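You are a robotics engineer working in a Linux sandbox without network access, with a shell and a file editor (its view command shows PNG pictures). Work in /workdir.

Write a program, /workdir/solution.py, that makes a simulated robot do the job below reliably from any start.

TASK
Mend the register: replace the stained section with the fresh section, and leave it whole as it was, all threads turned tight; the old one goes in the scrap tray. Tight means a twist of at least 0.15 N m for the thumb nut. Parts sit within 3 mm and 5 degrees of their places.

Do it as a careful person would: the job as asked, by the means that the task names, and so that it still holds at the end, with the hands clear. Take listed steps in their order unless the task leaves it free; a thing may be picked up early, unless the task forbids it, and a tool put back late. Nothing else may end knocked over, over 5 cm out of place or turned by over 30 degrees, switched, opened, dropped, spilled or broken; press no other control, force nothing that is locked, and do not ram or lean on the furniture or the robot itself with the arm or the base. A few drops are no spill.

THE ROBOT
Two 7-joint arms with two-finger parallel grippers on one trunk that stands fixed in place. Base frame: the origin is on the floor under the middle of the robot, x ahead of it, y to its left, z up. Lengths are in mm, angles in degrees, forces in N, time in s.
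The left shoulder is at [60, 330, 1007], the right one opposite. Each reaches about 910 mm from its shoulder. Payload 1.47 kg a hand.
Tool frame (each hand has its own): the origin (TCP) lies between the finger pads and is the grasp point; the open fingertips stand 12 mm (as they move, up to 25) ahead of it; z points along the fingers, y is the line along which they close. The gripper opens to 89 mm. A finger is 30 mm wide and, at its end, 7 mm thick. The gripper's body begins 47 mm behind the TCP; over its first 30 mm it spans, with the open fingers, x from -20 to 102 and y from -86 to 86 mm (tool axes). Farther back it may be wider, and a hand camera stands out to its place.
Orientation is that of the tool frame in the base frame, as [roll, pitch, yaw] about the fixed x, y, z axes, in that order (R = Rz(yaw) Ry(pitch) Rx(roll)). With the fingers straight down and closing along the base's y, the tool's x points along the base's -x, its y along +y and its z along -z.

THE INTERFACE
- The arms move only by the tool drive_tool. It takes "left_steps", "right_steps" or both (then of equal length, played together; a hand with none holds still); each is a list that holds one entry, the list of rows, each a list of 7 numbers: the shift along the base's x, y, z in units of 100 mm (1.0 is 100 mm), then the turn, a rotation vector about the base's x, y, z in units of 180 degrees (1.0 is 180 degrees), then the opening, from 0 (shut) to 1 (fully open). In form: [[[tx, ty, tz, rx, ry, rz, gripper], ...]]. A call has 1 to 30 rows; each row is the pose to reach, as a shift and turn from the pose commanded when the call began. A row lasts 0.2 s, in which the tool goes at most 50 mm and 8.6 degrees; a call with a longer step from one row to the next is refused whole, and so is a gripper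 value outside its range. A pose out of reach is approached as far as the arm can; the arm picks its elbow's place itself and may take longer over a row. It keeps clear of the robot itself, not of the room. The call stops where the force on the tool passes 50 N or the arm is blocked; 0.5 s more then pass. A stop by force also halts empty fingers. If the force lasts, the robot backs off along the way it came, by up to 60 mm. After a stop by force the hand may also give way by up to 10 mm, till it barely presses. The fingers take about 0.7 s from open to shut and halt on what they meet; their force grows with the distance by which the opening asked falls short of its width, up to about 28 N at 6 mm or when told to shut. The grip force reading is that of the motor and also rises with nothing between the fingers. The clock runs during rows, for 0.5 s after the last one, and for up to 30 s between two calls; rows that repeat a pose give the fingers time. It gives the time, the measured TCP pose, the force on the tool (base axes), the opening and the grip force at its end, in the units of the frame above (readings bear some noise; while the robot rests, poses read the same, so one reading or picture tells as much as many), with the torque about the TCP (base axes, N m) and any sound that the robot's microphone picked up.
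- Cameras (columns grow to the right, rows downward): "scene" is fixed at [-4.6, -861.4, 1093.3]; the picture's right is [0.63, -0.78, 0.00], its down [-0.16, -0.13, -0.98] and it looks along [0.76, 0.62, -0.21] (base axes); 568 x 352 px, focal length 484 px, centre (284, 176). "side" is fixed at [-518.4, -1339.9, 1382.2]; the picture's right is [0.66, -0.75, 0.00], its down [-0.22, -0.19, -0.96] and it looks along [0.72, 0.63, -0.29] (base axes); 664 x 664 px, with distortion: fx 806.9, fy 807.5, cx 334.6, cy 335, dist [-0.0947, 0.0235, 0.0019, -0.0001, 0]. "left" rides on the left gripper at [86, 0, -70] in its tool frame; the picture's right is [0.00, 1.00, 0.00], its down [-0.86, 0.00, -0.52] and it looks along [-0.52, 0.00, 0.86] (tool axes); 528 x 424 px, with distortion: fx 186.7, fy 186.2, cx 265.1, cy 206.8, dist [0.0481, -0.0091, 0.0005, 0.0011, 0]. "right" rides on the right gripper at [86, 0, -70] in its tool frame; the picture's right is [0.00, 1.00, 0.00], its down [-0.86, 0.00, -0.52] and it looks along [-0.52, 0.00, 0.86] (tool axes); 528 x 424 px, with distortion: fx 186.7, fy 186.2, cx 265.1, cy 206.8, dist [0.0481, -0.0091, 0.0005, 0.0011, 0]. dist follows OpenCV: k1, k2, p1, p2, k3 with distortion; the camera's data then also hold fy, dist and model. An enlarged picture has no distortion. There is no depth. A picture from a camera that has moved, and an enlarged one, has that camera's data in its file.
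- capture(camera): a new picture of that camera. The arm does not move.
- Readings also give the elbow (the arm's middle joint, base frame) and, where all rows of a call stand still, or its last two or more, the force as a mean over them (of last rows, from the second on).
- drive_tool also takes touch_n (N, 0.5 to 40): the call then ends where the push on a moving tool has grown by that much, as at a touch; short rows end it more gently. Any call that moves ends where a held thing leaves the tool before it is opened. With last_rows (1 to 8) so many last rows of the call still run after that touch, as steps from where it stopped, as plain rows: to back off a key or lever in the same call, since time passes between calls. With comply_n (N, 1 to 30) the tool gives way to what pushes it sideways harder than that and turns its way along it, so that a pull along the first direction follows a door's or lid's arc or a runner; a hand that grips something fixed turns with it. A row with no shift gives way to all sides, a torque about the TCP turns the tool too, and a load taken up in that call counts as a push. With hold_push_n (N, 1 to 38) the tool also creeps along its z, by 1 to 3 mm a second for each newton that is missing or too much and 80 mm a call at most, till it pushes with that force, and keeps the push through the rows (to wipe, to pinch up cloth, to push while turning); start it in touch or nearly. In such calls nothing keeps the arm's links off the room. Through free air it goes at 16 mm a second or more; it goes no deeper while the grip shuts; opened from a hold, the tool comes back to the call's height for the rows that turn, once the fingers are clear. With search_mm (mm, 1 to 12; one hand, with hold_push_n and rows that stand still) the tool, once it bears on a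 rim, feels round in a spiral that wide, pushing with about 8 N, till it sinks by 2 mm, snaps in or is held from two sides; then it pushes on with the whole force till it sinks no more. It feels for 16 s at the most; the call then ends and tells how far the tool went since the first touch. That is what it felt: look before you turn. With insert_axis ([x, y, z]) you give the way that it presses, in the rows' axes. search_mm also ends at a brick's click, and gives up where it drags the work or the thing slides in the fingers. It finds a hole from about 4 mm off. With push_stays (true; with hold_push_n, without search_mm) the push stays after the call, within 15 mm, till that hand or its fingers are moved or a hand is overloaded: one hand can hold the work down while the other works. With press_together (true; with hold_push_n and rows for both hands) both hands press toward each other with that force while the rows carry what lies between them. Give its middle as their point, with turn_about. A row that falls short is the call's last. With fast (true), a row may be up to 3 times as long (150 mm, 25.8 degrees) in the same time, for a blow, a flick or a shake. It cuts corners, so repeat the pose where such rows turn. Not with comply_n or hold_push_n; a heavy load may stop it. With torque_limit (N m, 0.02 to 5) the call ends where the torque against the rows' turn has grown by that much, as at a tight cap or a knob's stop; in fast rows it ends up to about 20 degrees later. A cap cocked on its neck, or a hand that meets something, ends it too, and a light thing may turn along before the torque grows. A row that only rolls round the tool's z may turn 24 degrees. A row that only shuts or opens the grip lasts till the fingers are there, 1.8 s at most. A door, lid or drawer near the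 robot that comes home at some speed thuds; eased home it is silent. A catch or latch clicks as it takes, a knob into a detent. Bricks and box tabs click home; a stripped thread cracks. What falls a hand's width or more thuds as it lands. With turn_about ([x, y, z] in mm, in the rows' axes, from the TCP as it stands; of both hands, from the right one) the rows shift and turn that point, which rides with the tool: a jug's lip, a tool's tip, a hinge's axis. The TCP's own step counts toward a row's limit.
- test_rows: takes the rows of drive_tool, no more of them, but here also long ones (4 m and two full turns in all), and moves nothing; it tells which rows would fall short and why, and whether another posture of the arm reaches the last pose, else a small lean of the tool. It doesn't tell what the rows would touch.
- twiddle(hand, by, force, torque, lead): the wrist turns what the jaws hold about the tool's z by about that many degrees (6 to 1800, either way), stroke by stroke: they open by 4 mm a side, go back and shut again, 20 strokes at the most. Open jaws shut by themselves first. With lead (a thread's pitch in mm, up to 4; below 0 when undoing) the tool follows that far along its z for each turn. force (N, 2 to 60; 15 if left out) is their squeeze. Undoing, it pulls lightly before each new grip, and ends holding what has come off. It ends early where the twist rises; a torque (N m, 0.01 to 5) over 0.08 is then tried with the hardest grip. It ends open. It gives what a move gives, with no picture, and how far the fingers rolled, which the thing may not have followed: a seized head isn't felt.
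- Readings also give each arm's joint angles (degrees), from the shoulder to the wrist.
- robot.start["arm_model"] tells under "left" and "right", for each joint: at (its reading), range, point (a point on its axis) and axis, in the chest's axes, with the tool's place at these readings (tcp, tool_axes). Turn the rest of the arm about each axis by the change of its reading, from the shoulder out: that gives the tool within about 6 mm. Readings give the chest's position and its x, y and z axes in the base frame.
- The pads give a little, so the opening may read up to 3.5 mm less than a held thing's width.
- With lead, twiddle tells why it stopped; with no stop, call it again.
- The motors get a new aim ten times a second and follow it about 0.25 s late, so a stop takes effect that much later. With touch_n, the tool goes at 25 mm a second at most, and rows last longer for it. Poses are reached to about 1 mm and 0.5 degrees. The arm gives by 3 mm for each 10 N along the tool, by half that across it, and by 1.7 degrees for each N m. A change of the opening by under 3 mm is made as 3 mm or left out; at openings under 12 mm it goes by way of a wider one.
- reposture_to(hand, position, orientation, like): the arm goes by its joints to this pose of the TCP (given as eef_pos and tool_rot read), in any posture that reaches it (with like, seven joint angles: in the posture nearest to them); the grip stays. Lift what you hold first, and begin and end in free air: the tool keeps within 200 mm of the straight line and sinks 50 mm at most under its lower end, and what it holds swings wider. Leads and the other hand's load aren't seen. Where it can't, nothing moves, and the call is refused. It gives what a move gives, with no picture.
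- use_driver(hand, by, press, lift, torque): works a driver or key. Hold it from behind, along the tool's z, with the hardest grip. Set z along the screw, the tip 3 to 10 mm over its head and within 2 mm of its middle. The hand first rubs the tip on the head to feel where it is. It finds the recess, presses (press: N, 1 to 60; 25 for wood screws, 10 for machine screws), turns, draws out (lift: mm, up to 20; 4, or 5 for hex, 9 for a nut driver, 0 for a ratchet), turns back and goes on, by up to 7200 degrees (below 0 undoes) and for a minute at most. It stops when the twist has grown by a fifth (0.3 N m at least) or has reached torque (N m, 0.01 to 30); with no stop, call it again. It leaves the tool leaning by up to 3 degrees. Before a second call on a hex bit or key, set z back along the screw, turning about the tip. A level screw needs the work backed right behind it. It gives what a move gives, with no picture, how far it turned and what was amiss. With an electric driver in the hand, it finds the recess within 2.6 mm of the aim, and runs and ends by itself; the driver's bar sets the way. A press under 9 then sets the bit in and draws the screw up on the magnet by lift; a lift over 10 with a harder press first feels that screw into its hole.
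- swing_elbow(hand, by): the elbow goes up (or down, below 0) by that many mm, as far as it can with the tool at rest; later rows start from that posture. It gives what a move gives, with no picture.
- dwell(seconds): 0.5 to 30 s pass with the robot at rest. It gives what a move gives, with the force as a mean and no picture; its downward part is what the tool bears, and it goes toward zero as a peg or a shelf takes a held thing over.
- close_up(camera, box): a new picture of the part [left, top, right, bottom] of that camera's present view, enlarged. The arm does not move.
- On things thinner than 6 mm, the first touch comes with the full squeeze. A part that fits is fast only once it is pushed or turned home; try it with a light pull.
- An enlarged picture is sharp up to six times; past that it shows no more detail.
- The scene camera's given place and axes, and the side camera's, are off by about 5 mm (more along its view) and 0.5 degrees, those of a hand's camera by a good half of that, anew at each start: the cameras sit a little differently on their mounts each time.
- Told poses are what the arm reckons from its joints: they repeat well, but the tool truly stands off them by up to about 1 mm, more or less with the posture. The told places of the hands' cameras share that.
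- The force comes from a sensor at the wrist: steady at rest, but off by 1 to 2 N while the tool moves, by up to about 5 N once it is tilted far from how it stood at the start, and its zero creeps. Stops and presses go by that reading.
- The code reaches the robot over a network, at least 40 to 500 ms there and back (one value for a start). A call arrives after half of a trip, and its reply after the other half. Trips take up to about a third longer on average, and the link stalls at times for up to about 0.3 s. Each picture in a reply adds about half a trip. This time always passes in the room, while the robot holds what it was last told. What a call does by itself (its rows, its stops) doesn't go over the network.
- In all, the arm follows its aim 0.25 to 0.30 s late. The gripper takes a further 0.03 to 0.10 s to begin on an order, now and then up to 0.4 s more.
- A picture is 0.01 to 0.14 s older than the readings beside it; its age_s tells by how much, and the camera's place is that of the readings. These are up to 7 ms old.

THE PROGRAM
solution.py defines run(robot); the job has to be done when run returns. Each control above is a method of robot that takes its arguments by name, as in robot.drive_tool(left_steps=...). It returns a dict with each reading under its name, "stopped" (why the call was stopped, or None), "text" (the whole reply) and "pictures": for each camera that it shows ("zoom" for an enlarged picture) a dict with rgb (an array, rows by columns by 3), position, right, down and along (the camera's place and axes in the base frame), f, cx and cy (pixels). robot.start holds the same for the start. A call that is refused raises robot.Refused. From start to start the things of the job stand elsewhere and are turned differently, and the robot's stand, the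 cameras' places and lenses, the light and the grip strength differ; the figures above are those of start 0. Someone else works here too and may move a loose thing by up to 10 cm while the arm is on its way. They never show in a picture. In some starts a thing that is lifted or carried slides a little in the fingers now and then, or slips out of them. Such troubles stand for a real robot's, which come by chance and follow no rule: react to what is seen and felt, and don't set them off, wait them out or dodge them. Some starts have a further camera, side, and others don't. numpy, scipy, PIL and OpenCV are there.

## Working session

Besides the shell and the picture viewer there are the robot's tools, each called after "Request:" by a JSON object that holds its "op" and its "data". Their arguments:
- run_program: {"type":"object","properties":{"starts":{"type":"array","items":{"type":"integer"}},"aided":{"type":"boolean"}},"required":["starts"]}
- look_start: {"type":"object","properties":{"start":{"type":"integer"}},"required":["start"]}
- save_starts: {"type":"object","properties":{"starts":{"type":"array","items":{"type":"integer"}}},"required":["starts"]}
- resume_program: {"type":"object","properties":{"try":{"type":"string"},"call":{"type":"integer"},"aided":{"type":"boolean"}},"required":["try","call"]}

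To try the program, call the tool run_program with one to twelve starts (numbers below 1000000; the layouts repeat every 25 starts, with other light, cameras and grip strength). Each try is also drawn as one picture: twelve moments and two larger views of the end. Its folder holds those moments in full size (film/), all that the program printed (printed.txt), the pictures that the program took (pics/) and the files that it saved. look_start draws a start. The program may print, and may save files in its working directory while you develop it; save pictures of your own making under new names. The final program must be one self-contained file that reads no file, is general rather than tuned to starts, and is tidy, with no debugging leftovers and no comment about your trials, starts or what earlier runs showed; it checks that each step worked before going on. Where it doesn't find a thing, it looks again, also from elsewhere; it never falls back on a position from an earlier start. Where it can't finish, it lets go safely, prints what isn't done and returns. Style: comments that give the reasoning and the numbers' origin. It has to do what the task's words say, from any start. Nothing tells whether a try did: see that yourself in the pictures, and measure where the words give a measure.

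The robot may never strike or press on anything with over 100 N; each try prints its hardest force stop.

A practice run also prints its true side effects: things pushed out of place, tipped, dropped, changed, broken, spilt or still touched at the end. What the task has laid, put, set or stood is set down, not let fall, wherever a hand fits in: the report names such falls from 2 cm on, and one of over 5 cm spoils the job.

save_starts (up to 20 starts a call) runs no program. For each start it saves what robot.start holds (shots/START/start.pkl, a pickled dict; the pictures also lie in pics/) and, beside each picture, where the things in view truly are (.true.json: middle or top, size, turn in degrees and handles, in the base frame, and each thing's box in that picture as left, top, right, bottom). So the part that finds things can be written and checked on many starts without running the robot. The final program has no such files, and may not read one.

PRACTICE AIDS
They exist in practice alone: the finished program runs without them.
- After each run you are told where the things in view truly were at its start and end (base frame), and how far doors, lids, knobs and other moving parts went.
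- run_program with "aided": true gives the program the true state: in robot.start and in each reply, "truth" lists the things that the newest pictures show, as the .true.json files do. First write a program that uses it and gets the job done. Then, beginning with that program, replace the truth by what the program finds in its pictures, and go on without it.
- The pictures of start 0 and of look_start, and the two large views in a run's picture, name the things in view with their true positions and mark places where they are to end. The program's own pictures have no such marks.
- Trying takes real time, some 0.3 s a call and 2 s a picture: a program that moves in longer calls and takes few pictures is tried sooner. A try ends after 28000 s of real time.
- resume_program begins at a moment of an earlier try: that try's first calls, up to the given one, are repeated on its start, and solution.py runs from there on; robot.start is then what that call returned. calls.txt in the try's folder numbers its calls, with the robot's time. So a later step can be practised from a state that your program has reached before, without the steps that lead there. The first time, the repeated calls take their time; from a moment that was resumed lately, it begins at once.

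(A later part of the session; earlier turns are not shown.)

Request:
{"op": "run_program", "data": {"starts": [50,51,52,53,55,56,57,59,60,62,64,68], "aided": true}}

```text
start 50: the program ran to its end; ended at 765 s after 455 calls; force stops 0; side effects: none; picture: runs/022_start50/film.png
truly, at the start (base frame, mm): register back board middle [698.0, -174.0, 770.0], turned -47.0 degrees; blue section middle [699.0, -174.0, 751.0], turned -47.0 degrees; pink section middle [699.0, -174.0, 760.0], turned -47.0 degrees; yellow section middle [699.0, -174.0, 769.0], turned -47.0 degrees; fresh section middle [803.0, 20.0, 743.0], turned 85.0 degrees; register front board middle [698.0, -174.0, 787.0], turned -47.0 degrees; thumb nut middle [672.0, -123.0, 796.0], turned -47.0 degrees; thumb nut middle [748.0, -203.0, 796.0], turned -47.0 degrees; stained section middle [699.0, -174.0, 778.0], turned -47.0 degrees; scrap tray top [735.0, -441.0, 743.0], turned -98.0 degrees; scrap tray middle [735.0, -441.0, 751.0], turned -98.0 degrees; short work board middle [718.0, -206.0, 734.0], turned -98.0 degrees
truly, at the end (base frame, mm): register back board middle [630.0, -4.0, 770.0], turned -89.0 degrees; blue section middle [631.0, -4.0, 751.0], turned -90.0 degrees; pink section middle [630.0, -4.0, 760.0], turned -89.0 degrees; yellow section middle [630.0, -4.0, 769.0], turned -89.0 degrees; fresh section middle [631.0, -3.0, 778.0], turned -89.0 degrees; register front board middle [630.0, -4.0, 787.0], turned -89.0 degrees; thumb nut middle [646.0, 51.0, 796.0], turned -68.0 degrees; thumb nut middle [647.0, -59.0, 796.0], turned -85.0 degrees; stained section middle [734.0, -440.0, 747.0], turned 171.0 degrees; scrap tray top [735.0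, -441.0, 743.0], turned -98.0 degrees; short work board middle [719.0, -206.0, 734.0], turned -98.0 degrees; scrap tray middle [735.0, -441.0, 751.0], turned -98.0 degrees; laundry basket middle [1059.0, -90.0, 785.0], turned -97.0 degrees; blue t-shirt middle [1064.0, -82.0, 772.0], its own corners (two of the hem, then the upper outer ends) [[984.0, -80.0, 740.0], [1056.0, -77.0, 739.0], [1100.0, -185.0, 739.0], [1019.0, 0.0, 739.0]], the middle of its top edge [1148.0, -116.0, 746.0], 20% lying open
undo -30 -21 -16
undo -19 -17 -17
sim 765.0 calls 455 real 1245

start 51: the program ran to its end; ended at 784 s after 422 calls; force stops 0; side effects: none; picture: runs/022_start51/film.png
truly, at the start (base frame, mm): register back board middle [588.0, -6.0, 771.0], turned -75.0 degrees; blue section middle [589.0, -6.0, 752.0], turned -75.0 degrees; pink section middle [589.0, -6.0, 761.0], turned -75.0 degrees; yellow section middle [589.0, -6.0, 770.0], turned -75.0 degrees; fresh section middle [794.0, 160.0, 744.0], turned -42.0 degrees; register front board middle [588.0, -6.0, 788.0], turned -75.0 degrees; thumb nut middle [590.0, 51.0, 797.0], turned -75.0 degrees; thumb nut middle [617.0, -55.0, 797.0], turned -75.0 degrees; stained section middle [589.0, -6.0, 779.0], turned -75.0 degrees; scrap tray top [630.0, -257.0, 744.0], turned -60.0 degrees; scrap tray middle [630.0, -257.0, 752.0], turned -60.0 degrees
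truly, at the end (base frame, mm): register back board middle [589.0, -5.0, 771.0], turned -74.0 degrees; blue section middle [590.0, -5.0, 752.0], turned -74.0 degrees; pink section middle [591.0, -5.0, 761.0], turned -74.0 degrees; yellow section middle [591.0, -5.0, 770.0], turned -74.0 degrees; fresh section middle [590.0, -5.0, 779.0], turned -74.0 degrees; register front board middle [589.0, -5.0, 788.0], turned -74.0 degrees; thumb nut middle [589.0, 52.0, 797.0], turned 37.0 degrees; thumb nut middle [620.0, -53.0, 797.0], turned 81.0 degrees; stained section middle [631.0, -256.0, 748.0], turned 30.0 degrees; scrap tray top [630.0, -257.0, 744.0], turned -60.0 degrees; short work board middle [681.0, -106.0, 735.0], turned -93.0 degrees; scrap tray middle [630.0, -257.0, 752.0], turned -60.0 degrees; laundry basket middle [1026.0, 32.0, 786.0], turned -95.0 degrees; blue t-shirt middle [1030.0, 40.0, 773.0], its own corners (two of the hem, then the upper outer ends) [[950.0, 39.0, 741.0], [1022.0, 44.0, 740.0], [1071.0, -61.0, 740.0], [982.0, 120.0, 740.0]], the middle of its top edge [1116.0, 10.0, 747.0], 20% lying open
Setback: the thumb nut slipped out of the fingers.
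undo -30 -22 -21
undo -29 -24 -20
sim 783.9 calls 422 real 1222

start 52: the program ran to its end; ended at 885 s after 445 calls; force stops 0; side effects: none; picture: runs/022_start52/film.png
truly, at the start (base frame, mm): register back board middle [736.0, 163.0, 789.0], turned -112.0 degrees; blue section middle [737.0, 163.0, 771.0], turned -112.0 degrees; pink section middle [737.0, 163.0, 780.0], turned -112.0 degrees; yellow section middle [737.0, 163.0, 788.0], turned -112.0 degrees; fresh section middle [864.0, 184.0, 763.0], turned -85.0 degrees; register front board middle [736.0, 163.0, 806.0], turned -112.0 degrees; thumb nut middle [772.0, 208.0, 815.0], turned -112.0 degrees; thumb nut middle [731.0, 106.0, 815.0], turned -112.0 degrees; stained section middle [737.0, 163.0, 797.0], turned -112.0 degrees; scrap tray top [748.0, -189.0, 762.0], turned 17.0 degrees; scrap tray middle [748.0, -189.0, 771.0], turned 17.0 degrees; short work board middle [757.0, -36.0, 754.0], turned -85.0 degrees
truly, at the end (base frame, mm): register back board middle [627.0, 31.0, 789.0], turned -89.0 degrees; blue section middle [627.0, 31.0, 771.0], turned -88.0 degrees; pink section middle [628.0, 31.0, 780.0], turned -88.0 degrees; yellow section middle [628.0, 31.0, 788.0], turned -88.0 degrees; fresh section middle [626.0, 31.0, 797.0], turned -89.0 degrees; register front board middle [626.0, 31.0, 806.0], turned -89.0 degrees; thumb nut middle [641.0, 86.0, 816.0], turned -113.0 degrees; thumb nut middle [644.0, -24.0, 815.0], turned 66.0 degrees; stained section middle [748.0, -189.0, 767.0], turned 107.0 degrees; scrap tray top [748.0, -189.0, 762.0], turned 17.0 degrees; short work board middle [758.0, -36.0, 754.0], turned -85.0 degrees;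 scrap tray middle [748.0, -189.0, 771.0], turned 17.0 degrees
undo -25 -23 -18
undo -20 -19 -17
sim 884.4 calls 445 real 1365

start 53: the program ran to its end; ended at 824 s after 432 calls; force stops 0; side effects: none; picture: runs/022_start53/film.png
truly, at the start (base frame, mm): register back board middle [688.0, 58.0, 780.0], turned -44.0 degrees; blue section middle [688.0, 59.0, 761.0], turned -44.0 degrees; pink section middle [688.0, 59.0, 770.0], turned -44.0 degrees; yellow section middle [688.0, 59.0, 779.0], turned -44.0 degrees; fresh section middle [662.0, 254.0, 753.0], turned 134.0 degrees; register front board middle [688.0, 58.0, 797.0], turned -44.0 degrees; thumb nut middle [659.0, 108.0, 806.0], turned -44.0 degrees; thumb nut middle [738.0, 31.0, 806.0], turned -44.0 degrees; stained section middle [688.0, 59.0, 788.0], turned -44.0 degrees; scrap tray top [781.0, -177.0, 753.0], turned -83.0 degrees; short work board middle [702.0, 45.0, 744.0], turned -83.0 degrees; scrap tray middle [781.0, -177.0, 761.0], turned -83.0 degrees
truly, at the end (base frame, mm): register back board middle [599.0, -3.0, 780.0], turned -84.0 degrees; blue section middle [599.0, -3.0, 761.0], turned -84.0 degrees; pink section middle [600.0, -3.0, 770.0], turned -84.0 degrees; yellow section middle [600.0, -3.0, 779.0], turned -84.0 degrees; fresh section middle [600.0, -3.0, 788.0], turned -84.0 degrees; register front board middle [599.0, -3.0, 797.0], turned -85.0 degrees; thumb nut middle [609.0, 53.0, 806.0], turned 117.0 degrees; thumb nut middle [620.0, -56.0, 806.0], turned -115.0 degrees; stained section middle [782.0, -178.0, 757.0], turned -173.0 degrees; scrap tray top [781.0, -177.0, 753.0], turned -83.0 degrees; short work board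 middle [702.0, 45.0, 744.0], turned -83.0 degrees; scrap tray middle [781.0, -177.0, 761.0], turned -83.0 degrees; yellow miniature book middle [829.0, 164.0, 487.0], turned -86.0 degrees; laundry basket middle [1028.0, 186.0, 795.0], turned -86.0 degrees
undo -31 -30 -27
undo -20 -13 -7
sim 823.6 calls 432 real 1349

start 55: the program ran to its end; ended at 788 s after 427 calls; force stops 0; side effects: none; picture: runs/022_start55/film.png
truly, at the start (base frame, mm): register back board middle [629.0, -18.0, 773.0], turned -115.0 degrees; blue section middle [629.0, -18.0, 755.0], turned -115.0 degrees; pink section middle [629.0, -18.0, 764.0], turned -115.0 degrees; yellow section middle [629.0, -18.0, 772.0], turned -115.0 degrees; fresh section middle [829.0, 64.0, 747.0], turned -102.0 degrees; register front board middle [629.0, -18.0, 790.0], turned -115.0 degrees; thumb nut middle [667.0, 25.0, 799.0], turned -115.0 degrees; thumb nut middle [619.0, -74.0, 799.0], turned -115.0 degrees; stained section middle [629.0, -18.0, 781.0], turned -115.0 degrees; scrap tray top [700.0, -229.0, 746.0], turned -60.0 degrees; scrap tray middle [700.0, -229.0, 755.0], turned -60.0 degrees; short work board middle [699.0, -99.0, 738.0], turned -88.0 degrees
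truly, at the end (base frame, mm): register back board middle [632.0, -21.0, 773.0], turned -111.0 degrees; blue section middle [633.0, -21.0, 755.0], turned -111.0 degrees; pink section middle [633.0, -21.0, 764.0], turned -111.0 degrees; yellow section middle [633.0, -21.0, 772.0], turned -111.0 degrees; fresh section middle [633.0, -21.0, 781.0], turned -111.0 degrees; register front board middle [632.0, -20.0, 790.0], turned -111.0 degrees; thumb nut middle [667.0, 25.0, 799.0], turned -155.0 degrees; thumb nut middle [628.0, -78.0, 799.0], turned -15.0 degrees; stained section middle [702.0, -228.0, 751.0], turned 30.0 degrees; scrap tray top [700.0, -229.0, 746.0], turned -60.0 degrees; short work board middle [699.0, -99.0, 738.0], turned -88.0 degrees; scrap tray middle [700.0, -229.0, 755.0], turned -60.0 degrees; laundry basket middle [1037.0, 58.0, 788.0], turned -89.0 degrees; blue t-shirt middle [1041.0, 67.0, 775.0], its own corners (two of the hem, then the upper outer ends) [[961.0, 58.0, 743.0], [1033.0, 71.0, 742.0], [1091.0, -30.0, 742.0], [985.0, 142.0, 742.0]], the middle of its top edge [1129.0, 45.0, 749.0], 20% lying open
Setback: the thumb nut slipped out of the fingers.
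undo -24 -21 -14
undo -29 -29 -24
sim 788.0 calls 427 real 1255

start 56: the program ran to its end; ended at 193 s after 150 calls; force stops 0; side effects: register white is still touched; picture: runs/022_start56/film.png
truly, at the start (base frame, mm): register back board middle [725.0, 126.0, 773.0], turned -40.0 degrees; blue section middle [725.0, 126.0, 755.0], turned -40.0 degrees; pink section middle [725.0, 126.0, 764.0], turned -40.0 degrees; yellow section middle [725.0, 126.0, 773.0], turned -40.0 degrees; fresh section middle [897.0, 280.0, 747.0], turned -107.0 degrees; register front board middle [725.0, 126.0, 790.0], turned -40.0 degrees; thumb nut middle [693.0, 174.0, 800.0], turned -40.0 degrees; thumb nut middle [777.0, 102.0, 800.0], turned -40.0 degrees; stained section middle [725.0, 126.0, 782.0], turned -40.0 degrees; scrap tray top [692.0, -171.0, 746.0], turned 175.0 degrees; scrap tray middle [692.0, -171.0, 755.0], turned 175.0 degrees; short work board middle [784.0, -35.0, 738.0], turned -86.0 degrees
truly, at the end (base frame, mm): register back board middle [635.0, 68.0, 773.0], turned -90.0 degrees; blue section middle [635.0, 68.0, 755.0], turned -90.0 degrees; pink section middle [635.0, 68.0, 764.0], turned -90.0 degrees; yellow section middle [635.0, 68.0, 773.0], turned -90.0 degrees; fresh section middle [691.0, 198.0, 829.0], turned -88.0 degrees; register front board middle [635.0, 68.0, 790.0], turned -90.0 degrees; thumb nut middle [651.0, 123.0, 800.0], turned -90.0 degrees; thumb nut middle [651.0, 13.0, 800.0], turned -90.0 degrees; stained section middle [635.0, 68.0, 782.0], turned -90.0 degrees; scrap tray top [692.0, -171.0, 746.0], turned 175.0 degrees; short work board middle [784.0, -35.0, 738.0],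 turned -86.0 degrees; scrap tray middle [692.0, -171.0, 755.0], turned 175.0 degrees; laundry basket middle [1118.0, 143.0, 788.0], turned -87.0 degrees; blue t-shirt middle [1121.0, 152.0, 775.0], its own corners (two of the hem, then the upper outer ends) [[1042.0, 141.0, 743.0], [1113.0, 156.0, 743.0], [1174.0, 57.0, 742.0], [1063.0, 226.0, 742.0]], the middle of its top edge [1210.0, 133.0, 750.0], 20% lying open
Setback: the left hand does not get to its place.
Setback: the left hand does not get to its place.
Setback: the left hand does not get to its place.
Setback: the left hand does not get to its place.
Setback: the left hand does not get to its place.
Setback: the left hand does not get to its place.
Setback: the left hand does not get to its place.
Setback: the left hand does not get to its place.
STUCK bring the fresh section within reach the left hand does not get to its place
sim 192.9 calls 150 real 212

start 57: the program ran to its end; ended at 841 s after 443 calls; force stops 0; side effects: none; picture: runs/022_start57/film.png
truly, at the start (base frame, mm): register back board middle [682.0, 119.0, 780.0], turned -70.0 degrees; blue section middle [683.0, 119.0, 761.0], turned -70.0 degrees; pink section middle [683.0, 119.0, 770.0], turned -70.0 degrees; yellow section middle [683.0, 119.0, 779.0], turned -70.0 degrees; fresh section middle [718.0, -44.0, 753.0], turned 166.0 degrees; register front board middle [682.0, 119.0, 797.0], turned -70.0 degrees; thumb nut middle [678.0, 176.0, 806.0], turned -70.0 degrees; thumb nut middle [717.0, 73.0, 806.0], turned -70.0 degrees; stained section middle [683.0, 119.0, 788.0], turned -70.0 degrees; scrap tray top [706.0, -272.0, 753.0], turned -94.0 degrees; short work board middle [674.0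, -39.0, 744.0], turned -94.0 degrees; scrap tray middle [706.0, -272.0, 761.0], turned -94.0 degrees
truly, at the end (base frame, mm): register back board middle [600.0, -6.0, 780.0], turned -89.0 degrees; blue section middle [600.0, -6.0, 761.0], turned -89.0 degrees; pink section middle [600.0, -6.0, 770.0], turned -89.0 degrees; yellow section middle [600.0, -6.0, 779.0], turned -89.0 degrees; fresh section middle [600.0, -5.0, 788.0], turned -89.0 degrees; register front board middle [600.0, -5.0, 797.0], turned -89.0 degrees; thumb nut middle [614.0, 50.0, 806.0], turned 67.0 degrees; thumb nut middle [617.0, -60.0, 806.0], turned -69.0 degrees; stained section middle [705.0, -272.0, 757.0], turned 176.0 degrees; scrap tray top [706.0, -272.0, 753.0], turned -94.0 degrees; short work board middle [674.0, -39.0, 744.0], turned -94.0 degrees; scrap tray middle [706.0, -272.0, 761.0], turned -94.0 degrees; laundry basket middle [1026.0, 98.0, 795.0], turned -93.0 degrees; blue t-shirt middle [1030.0, 107.0, 782.0], its own corners (two of the hem, then the upper outer ends) [[950.0, 103.0, 749.0], [1022.0, 111.0, 749.0], [1074.0, 7.0, 749.0], [979.0, 185.0, 749.0]], the middle of its top edge [1117.0, 80.0, 756.0], 20% lying open
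undo -25 -22 -18
undo -24 -18 -15
sim 840.9 calls 443 real 1317

start 59: the program ran to its end; ended at 906 s after 472 calls; force stops 0; side effects: none; picture: runs/022_start59/film.png
truly, at the start (base frame, mm): register back board middle [663.0, -65.0, 773.0], turned -113.0 degrees; blue section middle [664.0, -66.0, 754.0], turned -113.0 degrees; pink section middle [664.0, -66.0, 763.0], turned -113.0 degrees; yellow section middle [664.0, -66.0, 772.0], turned -113.0 degrees; fresh section middle [753.0, 85.0, 746.0], turned 9.0 degrees; register front board middle [663.0, -65.0, 790.0], turned -113.0 degrees; thumb nut middle [699.0, -21.0, 799.0], turned -113.0 degrees; thumb nut middle [657.0, -122.0, 799.0], turned -113.0 degrees; stained section middle [664.0, -66.0, 781.0], turned -113.0 degrees; scrap tray top [724.0, -273.0, 746.0], turned -95.0 degrees; short work board middle [694.0, -39.0, 737.0], turned -95.0 degrees
truly, at the end (base frame, mm): register back board middle [602.0, 0.0, 773.0], turned -88.0 degrees; blue section middle [603.0, 0.0, 754.0], turned -88.0 degrees; pink section middle [603.0, 0.0, 763.0], turned -88.0 degrees; yellow section middle [602.0, 0.0, 772.0], turned -88.0 degrees; fresh section middle [603.0, 0.0, 781.0], turned -87.0 degrees; register front board middle [602.0, 1.0, 790.0], turned -88.0 degrees; thumb nut middle [616.0, 56.0, 799.0], turned 96.0 degrees; thumb nut middle [620.0, -54.0, 799.0], turned -82.0 degrees; stained section middle [723.0, -272.0, 750.0], turned 175.0 degrees; scrap tray top [724.0, -272.0, 746.0], turned -95.0 degrees; short work board middle [695.0, -39.0, 737.0], turned -95.0 degrees; scrap tray middle [724.0, -272.0, 754.0], turned -95.0 degrees; laundry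 basket middle [1042.0, 60.0, 788.0], turned -93.0 degrees; blue t-shirt middle [1046.0, 68.0, 775.0], its own corners (two of the hem, then the upper outer ends) [[966.0, 65.0, 742.0], [1038.0, 72.0, 742.0], [1090.0, -32.0, 742.0], [996.0, 147.0, 742.0]], the middle of its top edge [1132.0, 41.0, 749.0], 20% lying open
Setback: the thumb nut is not between the fingers.
undo -23 -20 -15
undo -27 -22 -18
sim 905.6 calls 472 real 1450

start 60: the program ran to its end; ended at 776 s after 433 calls; force stops 0; side effects: none; picture: runs/022_start60/film.png
truly, at the start (base frame, mm): register back board middle [687.0, -3.0, 776.0], turned -108.0 degrees; blue section middle [688.0, -3.0, 758.0], turned -108.0 degrees; pink section middle [688.0, -3.0, 767.0], turned -108.0 degrees; yellow section middle [688.0, -3.0, 775.0], turned -108.0 degrees; fresh section middle [753.0, 171.0, 750.0], turned 159.0 degrees; register front board middle [688.0, -3.0, 793.0], turned -108.0 degrees; thumb nut middle [719.0, 44.0, 802.0], turned -108.0 degrees; thumb nut middle [686.0, -60.0, 802.0], turned -108.0 degrees; stained section middle [688.0, -3.0, 784.0], turned -108.0 degrees; scrap tray top [760.0, -212.0, 749.0], turned -88.0 degrees; scrap tray middle [760.0, -212.0, 758.0], turned -88.0 degrees; short work board middle [702.0, 16.0, 741.0], turned -88.0 degrees
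truly, at the end (base frame, mm): register back board middle [604.0, 1.0, 776.0], turned -88.0 degrees; blue section middle [605.0, 1.0, 758.0], turned -88.0 degrees; pink section middle [605.0, 0.0, 767.0], turned -88.0 degrees; yellow section middle [605.0, 0.0, 776.0], turned -88.0 degrees; fresh section middle [604.0, 0.0, 785.0], turned -89.0 degrees; register front board middle [604.0, 0.0, 793.0], turned -88.0 degrees; thumb nut middle [618.0, 56.0, 803.0], turned 98.0 degrees; thumb nut middle [622.0, -54.0, 803.0], turned -83.0 degrees; stained section middle [759.0, -212.0, 754.0], turned -178.0 degrees; scrap tray top [760.0, -212.0, 749.0], turned -88.0 degrees; short work board middle [703.0, 16.0, 741.0], turned -88.0 degrees; scrap tray middle [760.0, -212.0, 758.0], turned -88.0 degrees; laundry basket middle [1043.0, 151.0, 791.0], turned -88.0 degrees; blue t-shirt middle [1047.0, 160.0, 778.0], its own corners (two of the hem, then the upper outer ends) [[967.0, 149.0, 746.0], [1038.0, 163.0, 745.0], [1099.0, 64.0, 745.0], [989.0, 234.0, 745.0]], the middle of its top edge [1135.0, 140.0, 752.0], 20% lying open
undo -31 -23 -19
undo -21 -17 -17
sim 776.1 calls 433 real 1277

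start 62: the program ran to its end; ended at 778 s after 402 calls; force stops 0; side effects: none; picture: runs/022_start62/film.png
truly, at the start (base frame, mm): register back board middle [624.0, 3.0, 777.0], turned -73.0 degrees; blue section middle [625.0, 3.0, 759.0], turned -73.0 degrees; pink section middle [625.0, 3.0, 768.0], turned -73.0 degrees; yellow section middle [625.0, 3.0, 776.0], turned -73.0 degrees; fresh section middle [792.0, 152.0, 751.0], turned -148.0 degrees; register front board middle [624.0, 3.0, 794.0], turned -73.0 degrees; thumb nut middle [624.0, 60.0, 803.0], turned -73.0 degrees; thumb nut middle [656.0, -45.0, 803.0], turned -73.0 degrees; stained section middle [625.0, 3.0, 785.0], turned -73.0 degrees; scrap tray top [737.0, -273.0, 750.0], turned -91.0 degrees; short work board middle [691.0, -42.0, 742.0], turned -91.0 degrees; scrap tray middle [737.0, -273.0, 759.0], turned -91.0 degrees
truly, at the end (base frame, mm): register back board middle [628.0, 3.0, 777.0], turned -72.0 degrees; blue section middle [628.0, 3.0, 759.0], turned -72.0 degrees; pink section middle [628.0, 3.0, 768.0], turned -72.0 degrees; yellow section middle [628.0, 3.0, 777.0], turned -72.0 degrees; fresh section middle [629.0, 3.0, 785.0], turned -72.0 degrees; register front board middle [628.0, 3.0, 794.0], turned -72.0 degrees; thumb nut middle [626.0, 60.0, 803.0], turned -97.0 degrees; thumb nut middle [660.0, -45.0, 803.0], turned -51.0 degrees; stained section middle [737.0, -272.0, 755.0], turned 179.0 degrees; scrap tray top [737.0, -273.0, 750.0], turned -91.0 degrees; short work board middle [691.0, -42.0, 742.0], turned -91.0 degrees; scrap tray middle [737.0, -273.0, 759.0], turned -91.0 degrees; laundry basket middle [1038.0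, 99.0, 792.0], turned -91.0 degrees; blue t-shirt middle [1043.0, 108.0, 779.0], its own corners (two of the hem, then the upper outer ends) [[963.0, 102.0, 747.0], [1034.0, 111.0, 746.0], [1089.0, 8.0, 746.0], [990.0, 185.0, 746.0]], the middle of its top edge [1130.0, 82.0, 753.0], 20% lying open; yellow miniature book middle [838.0, 93.0, 484.0], turned -91.0 degrees; red miniature book middle [839.0, 153.0, 484.0], turned -91.0 degrees
Setback: the fresh section slipped out of the fingers.
undo -20 -16 -12
undo -30 -27 -24
sim 778.2 calls 402 real 1152

start 64: the program ran to its end; ended at 798 s after 446 calls; force stops 0; side effects: none; picture: runs/022_start64/film.png
truly, at the start (base frame, mm): register back board middle [700.0, -161.0, 775.0], turned -128.0 degrees; blue section middle [701.0, -161.0, 757.0], turned -128.0 degrees; pink section middle [701.0, -161.0, 766.0], turned -128.0 degrees; yellow section middle [701.0, -161.0, 775.0], turned -128.0 degrees; fresh section middle [807.0, 18.0, 749.0], turned 15.0 degrees; register front board middle [700.0, -161.0, 792.0], turned -128.0 degrees; thumb nut middle [747.0, -127.0, 802.0], turned -128.0 degrees; thumb nut middle [679.0, -214.0, 802.0], turned -128.0 degrees; stained section middle [701.0, -161.0, 784.0], turned -128.0 degrees; scrap tray top [776.0, -365.0, 748.0], turned -93.0 degrees; scrap tray middle [776.0, -365.0, 757.0], turned -93.0 degrees
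truly, at the end (base frame, mm): register back board middle [621.0, -6.0, 775.0], turned -89.0 degrees; blue section middle [621.0, -6.0, 757.0], turned -89.0 degrees; pink section middle [621.0, -6.0, 766.0], turned -89.0 degrees; yellow section middle [621.0, -6.0, 775.0], turned -89.0 degrees; fresh section middle [622.0, -6.0, 784.0], turned -89.0 degrees; register front board middle [621.0, -6.0, 792.0], turned -89.0 degrees; thumb nut middle [636.0, 49.0, 802.0], turned -113.0 degrees; thumb nut middle [638.0, -61.0, 802.0], turned 96.0 degrees; stained section middle [777.0, -365.0, 753.0], turned 177.0 degrees; scrap tray top [776.0, -365.0, 748.0], turned -93.0 degrees; short work board middle [739.0, -133.0, 740.0], turned -93.0 degrees; scrap tray middle [776.0, -365.0, 757.0], turned -93.0 degrees
undo -23 -22 -18
undo -23 -20 -15
sim 798.3 calls 446 real 1205

start 68: the program ran to its end; ended at 751 s after 425 calls; force stops 0; side effects: none; picture: runs/022_start68/film.png
truly, at the start (base frame, mm): register back board middle [707.0, -46.0, 789.0], turned -137.0 degrees; blue section middle [708.0, -46.0, 770.0], turned -137.0 degrees; pink section middle [708.0, -46.0, 779.0], turned -137.0 degrees; yellow section middle [708.0, -46.0, 788.0], turned -137.0 degrees; fresh section middle [721.0, 161.0, 762.0], turned 82.0 degrees; register front board middle [707.0, -46.0, 805.0], turned -137.0 degrees; thumb nut middle [758.0, -20.0, 815.0], turned -137.0 degrees; thumb nut middle [678.0, -95.0, 815.0], turned -137.0 degrees; stained section middle [708.0, -46.0, 797.0], turned -137.0 degrees; scrap tray top [761.0, -238.0, 762.0], turned -92.0 degrees; scrap tray middle [761.0, -238.0, 770.0], turned -92.0 degrees; short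 work board middle [719.0, -6.0, 753.0], turned -92.0 degrees
truly, at the end (base frame, mm): register back board middle [608.0, -2.0, 789.0], turned -84.0 degrees; blue section middle [609.0, -2.0, 770.0], turned -84.0 degrees; pink section middle [609.0, -2.0, 779.0], turned -84.0 degrees; yellow section middle [609.0, -2.0, 788.0], turned -84.0 degrees; fresh section middle [609.0, -2.0, 797.0], turned -84.0 degrees; register front board middle [608.0, -2.0, 805.0], turned -84.0 degrees; thumb nut middle [618.0, 54.0, 815.0], turned 22.0 degrees; thumb nut middle [630.0, -55.0, 815.0], turned -77.0 degrees; stained section middle [761.0, -236.0, 766.0], turned 178.0 degrees; scrap tray top [761.0, -237.0, 762.0], turned -92.0 degrees; short work board middle [719.0, -6.0, 753.0], turned -92.0 degrees; scrap tray middle [761.0, -237.0, 770.0], turned -92.0 degrees; laundry basket middle [1055.0, 35.0, 804.0], turned -94.0 degrees; blue t-shirt middle [1060.0, 44.0, 791.0], its own corners (two of the hem, then the upper outer ends) [[980.0, 42.0, 758.0], [1052.0, 48.0, 758.0], [1101.0, -58.0, 758.0], [1011.0, 124.0, 758.0]], the middle of its top edge [1145.0, 14.0, 765.0], 20% lying open
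undo -29 -19 -19
undo -31 -29 -23
sim 750.7 calls 425 real 1245
```

```bash
cd /workdir && ls && wc -l src/*.py && cat build.sh && cat mi lg
```

```text
build.sh
dr
ed.py
ev
lay.py
lay2.py
lg
lib0.py
mi
mock.py
mont.py
old
pics
runs
shots
solution.py
sop.py
src
start0
t1.py
t2.py
t3.py
t_cal.py
t_cg.py
t_mp.py
t_sp.py
tq.py
tv.py
view
   97 src/a_geometry.py
  111 src/b_things.py
  227 src/c_vision.py
  244 src/d_arm.py
  547 src/e_bench.py
  298 src/f_job.py
   88 src/z_dev.py
 1612 total
#!/bin/bash
cd /workdir
if [ "$1" = final ]; then cat src/[a-f]_*.py > solution.py; else cat src/[a-f]_*.py src/z_dev.py $1 > solution.py; fi
python3 -c "import solution" && wc -l solution.py
#!/bin/bash
# mi run pattern before after
n=$(grep -m1 "MISHAP.*$2" runs/$1/log.txt | sed 's/^\[\([0-9]*\).*/\1/'); echo "== $1 $n"
W=${W:-150} ./lg $1 $((n-$3)) $((n+$4)) all | grep -v "fit glance\|spot.*glance" | sed 's/ T \[[^]]*\]//; s/\(fit [a-z_]*\)<[a-z_<]*/\1/; s/\(spot \)[a-z_<]*/\1/'
#!/bin/bash
# lg run from to [all]
awk -v a=$2 -v b=$3 '{n=substr($1,2)+0} n>=a&&n<=b' /workdir/runs/$1/log.txt | grep -v "STATE\|miniature\|leaflet\|brass knob\|TRUTH scrap tray.*None" | if [ -z "$4" ]; then grep -v "^\[[0-9 ]*\]   [lr] "; else cat; fi | sed 's/  */ /g; s/, / /g; s/\.0\([ )]\)/\1/g; s/approach<reach_for/ar/; s/slip_over_posts/sop/; s/<put_plate_on//; s/<put_nut_on//; s/stopped in row \([0-9]*\) ([a-z ]*): the/STOP\1/; s/ J [-0-9 ]*/ /; s/'touch_n': /t/; s/'hold_push_n': /push/' | cut -c1-${W:-200}
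```

```bash
cd /workdir && cat src/d_arm.py
```

```text
# --------------------------------------------------------------------------- moving

FINGERS_DOWN = Rot.from_euler("xyz", [180, 0, 180], degrees=True)
FULL_GAP = 89.0
STRETCH_LIMIT = 636.0       # from shoulder to wrist; the straight arm measures 649
GIVE = 0.3                  # mm that the hand yields to each newton along the fingers
TOUCH = 3.0                 # just over the error of the force reading in motion
CLEAR = 110.0               # of the TCP over the board: the fingertips pass 20 mm over the posts


def hand_pose(stance):
    """A stance is x, y, z, the yaw of the upright hand and then its lean about x and y.

    The yaw counts on past a full turn, as the wrist does; changing it alone rolls the wrist."""
    lean = Rot.from_rotvec(at(stance[4:], 0), degrees=True)
    return Pose(stance[:3], R=lean * Rot.from_euler("z", stance[3], degrees=True) * FINGERS_DOWN)


def upright(p, yaw):
    return hand_pose(np.r_[p, yaw, 0, 0])


def tips_at(point, yaw, lean, gap):
    """The hand with its fingertips over a point and their lowest corner at that height.

    It leans about the closing line with the camera uppermost, so both tips stay level."""
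    corner = 15 * np.sin(np.radians(abs(lean)))     # half a finger's width
    return upright(point + corner * UP, yaw).nudged([0, 0, 0, 0, lean, 0]) * Pose(-tip_length(gap) * UP)


def finger_points(gap, play):
    """The ends and flanks of the fingers, 2 mm oversize, as they shut by this play a side to the gap.

    A finger is 8.5 mm thick at its tip, 15 mm from 9 mm up, and flares out from 42 mm up."""
    profile = [(1 - play, 0), (0, 0), (5, 0), (10.5, 0), (14, 9), (17, 9), *product((0, 8, 17), (25, 42)),
               *((17 + flare, 42 + flare) for flare in range(5, 35, 5))]
    return np.array([(x, side * (gap / 2 + play + out), tip_length(gap) - up)
                     for x in np.linspace(-17, 17, 7) for side in (-1, 1) for out, up in profile])


class Arm:
    """One arm with its hand and camera."""

    def __init__(self, robot, name):
        self.robot, self.name = robot, name
        self.side = 1 if name == "left" else -1
        self.shoulder = np.array(robot.start["chest position"]) + [60.0, 330.0 * self.side, 0.0]
        self.read(robot.start)
        self.aim, self.aim_gap = self.measured, self.gap    # the stance and opening last commanded
        self.mount = np.zeros(6)            # how the camera truly sits, against what is told
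        self.lens = View(robot.start["pictures"][name], self.mount, self.hand, self.gap)
        self.camera_seat = self.hand.inv() * self.lens.told
        self.floor = -np.inf                # the board's height as this arm feels it
        self.held = self.grip = None        # what it carries, and that thing's pose in the hand
        self.grip_seen = False              # whether the last picture bore that pose out

    def read(self, reply):
        keys = "eef_pos", "tool_rot", "joint angles", "ft_force", "ft_torque", "finger_gap"
        position, angles, joints, force, torque, self.gap = (reply[f"{self.name}_{key}"] for key in keys)
        self.swivel = abs(joints[2])        # of the upper arm, which takes the elbow out of the upright plane
        self.hand = Pose(position, R=Rot.from_euler("xyz", angles, degrees=True))
        self.force, self.twist = np.array(force, float), torque[2]
        # The last joint tells which way the wrist is wound: it reads about 45 at mid_yaw.
        self.measured = self.stance(self.hand, roll=self.side * (joints[6] - 45))

    # ---- reach

    def span(self, places):
        return np.linalg.norm((places - self.shoulder)[..., :2], axis=-1)

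    def azimuth(self, p):
        return np.degrees(np.arctan2(*(p - self.shoulder)[1::-1]))

    def mid_yaw(self, p):
        """The yaw at which the wrist can roll half a turn either way."""
        return self.azimuth(p) + 202 * self.side

    def roll(self, pose=None):
        """How far from there the wrist would be rolled at a pose, or is now."""
        stance = self.stance(pose, roll=0) if pose else self.aim
        return stance[3] - self.mid_yaw(stance[:3])

    def easy_yaw(self, p):
        """The yaw at a place that leaves the wrist as it is, but off the ends of its range."""
        return self.mid_yaw(p) + np.clip(self.roll(), -135, 135)

    def stretch(self, pose):
        """From shoulder to wrist, which by the arm's model is 247 mm behind the TCP and 76 mm off its axis."""
        x, y, z = pose.inv()(self.shoulder)
        return np.hypot(z + 247, np.hypot(x, y) - 76)

    def drawn_in(self, pose):
        """The nearest pose within reach, for places from which the hand only looks."""
        while self.stretch(pose) > STRETCH_LIMIT:
            pose = pose.shifted(-3 * heading(self.azimuth(pose.p)))
        return pose

    # ---- rows

    def stance(self, pose, roll=None):
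        """The stance of a pose, with the yaw nearest the present one or else nearest this roll of the wrist."""
        axis = np.cross(-UP, pose.R.apply(UP))
        sine = max(np.linalg.norm(axis), 1e-9)
        lean = axis / sine * np.degrees(np.arcsin(min(sine, 1.0)))
        yaw = Pose(pose.p, R=Rot.from_rotvec(-lean, degrees=True) * pose.R * FINGERS_DOWN.inv()).yaw
        near = self.aim[3] if roll is None else self.mid_yaw(pose.p) + roll
        return np.r_[pose.p, near + wrap(yaw - near), lean[:2]]

    def play(self, stances, gaps=None, **options):
        """Drive through the stances; tells whether the touch or torque limit in options ended that."""
        gaps = np.broadcast_to(self.aim_gap if gaps is None else gaps, len(stances))
        for first in range(0, len(stances), 30):
            origin, rows = hand_pose(self.aim), []
            for stance, gap in zip(stances[first:first + 30], gaps[first:]):
                turn = (hand_pose(stance).R * origin.R.inv()).as_rotvec(degrees=True)
                rows.append(np.r_[(stance[:3] - origin.p) / 100, turn / 180, min(gap / FULL_GAP, 1)].tolist())
            reply = self.robot.drive_tool(**{self.name + "_steps": [rows]}, **options)
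            self.read(reply)
            self.aim, self.aim_gap = stance, gap
            if reply["stopped"] or not self.hand.close_to(hand_pose(stance), 10, 10):
                self.aim = self.measured
            elif "hold_push_n" in options:
                self.aim = self.measured - [0, 0, GIVE * self.force[2], 0, 0, 0]
            elif np.linalg.norm(self.force) < 1.5:
                # The arm moves in steps of about 1 mm, so only part of a miss is a lasting error.
                self.aim = stance + 0.3 * (self.measured - stance)
            if self.held and (self.gap < 0.6 * self.held.size[1] or "left the tool" in (reply["stopped"] or "")):
                raise Mishap(f"the {self.lose().name} slipped out of the fingers")
            if reply["stopped"] and not options:
                raise Mishap(f"the {self.name} arm was stopped: {reply['stopped']}")
            if reply["stopped"]:
                return True
        return False

    def lose(self):
        thing, self.held = self.held, None
        thing.pose, thing.lost = (self.hand * self.grip).level(self.floor), True
        return thing

    def route(self, goal, step):
        """Stances from the present aim to the goal, within a row's limits of 8.6 degrees, or 24 for a bare roll.

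        What the way leaves over of the roll is done at its nearer, more upright end."""
        start, change = self.aim, goal - self.aim
        lean = np.linalg.norm(change[4:])
        count = int(np.ceil(max(np.linalg.norm(change[:3]) / step, lean / 7, 1)))
        on_the_way = 0.9 * np.sqrt((7.5 * count) ** 2 - lean ** 2)
        rest = np.eye(6)[3] * (change[3] - np.clip(change[3], -on_the_way, on_the_way))
        legs = [(change - rest, count), (rest, int(np.ceil(abs(rest[3]) / 23)))]
        if self.span(goal[:3]) + 10 * np.hypot(*goal[4:]) > self.span(start[:3]) + 10 * np.hypot(*start[4:]):
            legs.reverse()
        return start + np.cumsum([leg / rows for leg, rows in legs for _ in range(rows)], axis=0)

    # ---- moves

    def move(self, pose, step=30.0, **options):
        return self.play(self.route(self.stance(pose), step), **options)

    def shift(self, by, step=30.0, **options):
        return self.move(hand_pose(self.aim).shifted(by), step, **options)

    def fingers(self, gap):
        self.play([self.aim], gap)

    def rise(self):
        if self.aim[2] < self.floor + CLEAR - 10:
            self.shift((self.floor + CLEAR - self.aim[2]) * UP, step=20)

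    def travel(self, pose, gap=FULL_GAP):
        """Take the empty hand over everything to a pose, or to above it."""
        self.rise()
        goal = self.stance(self.drawn_in(pose.shifted(max(self.floor + CLEAR - pose.p[2], 0) * UP)), roll=0)
        self.play([*self.route(goal, 45), goal], gap)

    def retire(self):
        """Wait beside the trunk, out of the other arm's way, with the elbow upright.

        Over many moves the elbow wanders sideways, until the shoulder's first joint would be at its end."""
        place = np.array([400.0, 380.0 * self.side, 980.0])
        if np.linalg.norm(self.hand.p - place) > 20:
            self.travel(upright(place, self.easy_yaw(place)))
        if self.swivel > 25:
            posture = [-self.side * self.azimuth(place), -26, 0, 139, 0, 66, 45 + self.side * self.roll()]
            angles = self.hand.R.as_euler("xyz", degrees=True)
            self.read(self.robot.reposture_to(hand=self.name, position=place.tolist(), orientation=angles.tolist(),
                                              like=[float(joint) for joint in posture]))
            self.aim = self.measured

    def settle(self, pose):
        """Go to a nearby pose in free air, as closely as the arm can."""
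        for _ in range(3):
            self.move(pose, step=20)
            if self.hand.close_to(pose, 1.2, 0.8):
                return
        if not self.hand.close_to(pose, 3, 3):
            raise Mishap(f"the {self.name} hand does not get to its place")

    def lower(self, z):
        """Sink to the height z, or until something is touched."""
        return self.shift((z - self.aim[2]) * UP, step=4, touch_n=TOUCH)

    def feel_for_hole(self):
        """Feel round in a spiral until the held part sinks, push it lightly as far as it goes, and ease off."""
        self.play([self.aim] * 3, hold_push_n=6, search_mm=4)
        self.move(self.hand)

    def weigh(self):
        """The downward force on the hand, as a mean at rest."""
        self.play([self.aim] * 5)
        return -self.force[2]

    def feel_height(self, point, doubt):
        """The height of a surface that is expected within doubt of the point, or None."""
        gap = 12        # the tips come down on either side of a post, but on a nut
        pose = tips_at(point, self.easy_yaw(point), 0, gap)
        self.travel(pose, gap)
        self.settle(pose.shifted(doubt * UP))
        height = self.hand.p[2] - tip_length(gap) if self.lower(pose.p[2] - doubt) else None
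        self.rise()
        return height

    # ---- pictures

    def view(self, points=None, mask_load=True):
        """A new picture, enlarged (up to the sixfold that stays sharp) to just show the points."""
        if points is None:
            picture = self.robot.capture(camera=self.name)["pictures"][self.name]
        else:
            whole = np.array(self.lens.free.shape[::-1])
            pixels = np.clip(self.lens.project(points, (self.hand * self.camera_seat).nudged(self.mount)), 0, whole)
            size = whole * max(*(np.ptp(pixels, axis=0) / whole), 1 / 6)
            corner = np.clip((pixels.min(0) + pixels.max(0) - size) / 2, 0, whole - size)
            box = [int(v) for v in (*corner, *(corner + size))]
            picture = self.robot.close_up(camera=self.name, box=box)["pictures"]["zoom"]
        view = View(picture, self.mount, self.hand, self.gap)
        if self.held and mask_load:
            view.hide(self.held.corners(self.hand * self.grip, margin=2))
        return view

    def details(self, points):
        """One close view of the 20 mm round each point."""
        return [self.view(p + box_corners(*[(-20, 20)] * 2, (-10, 10)), mask_load=False) for p in points]
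```

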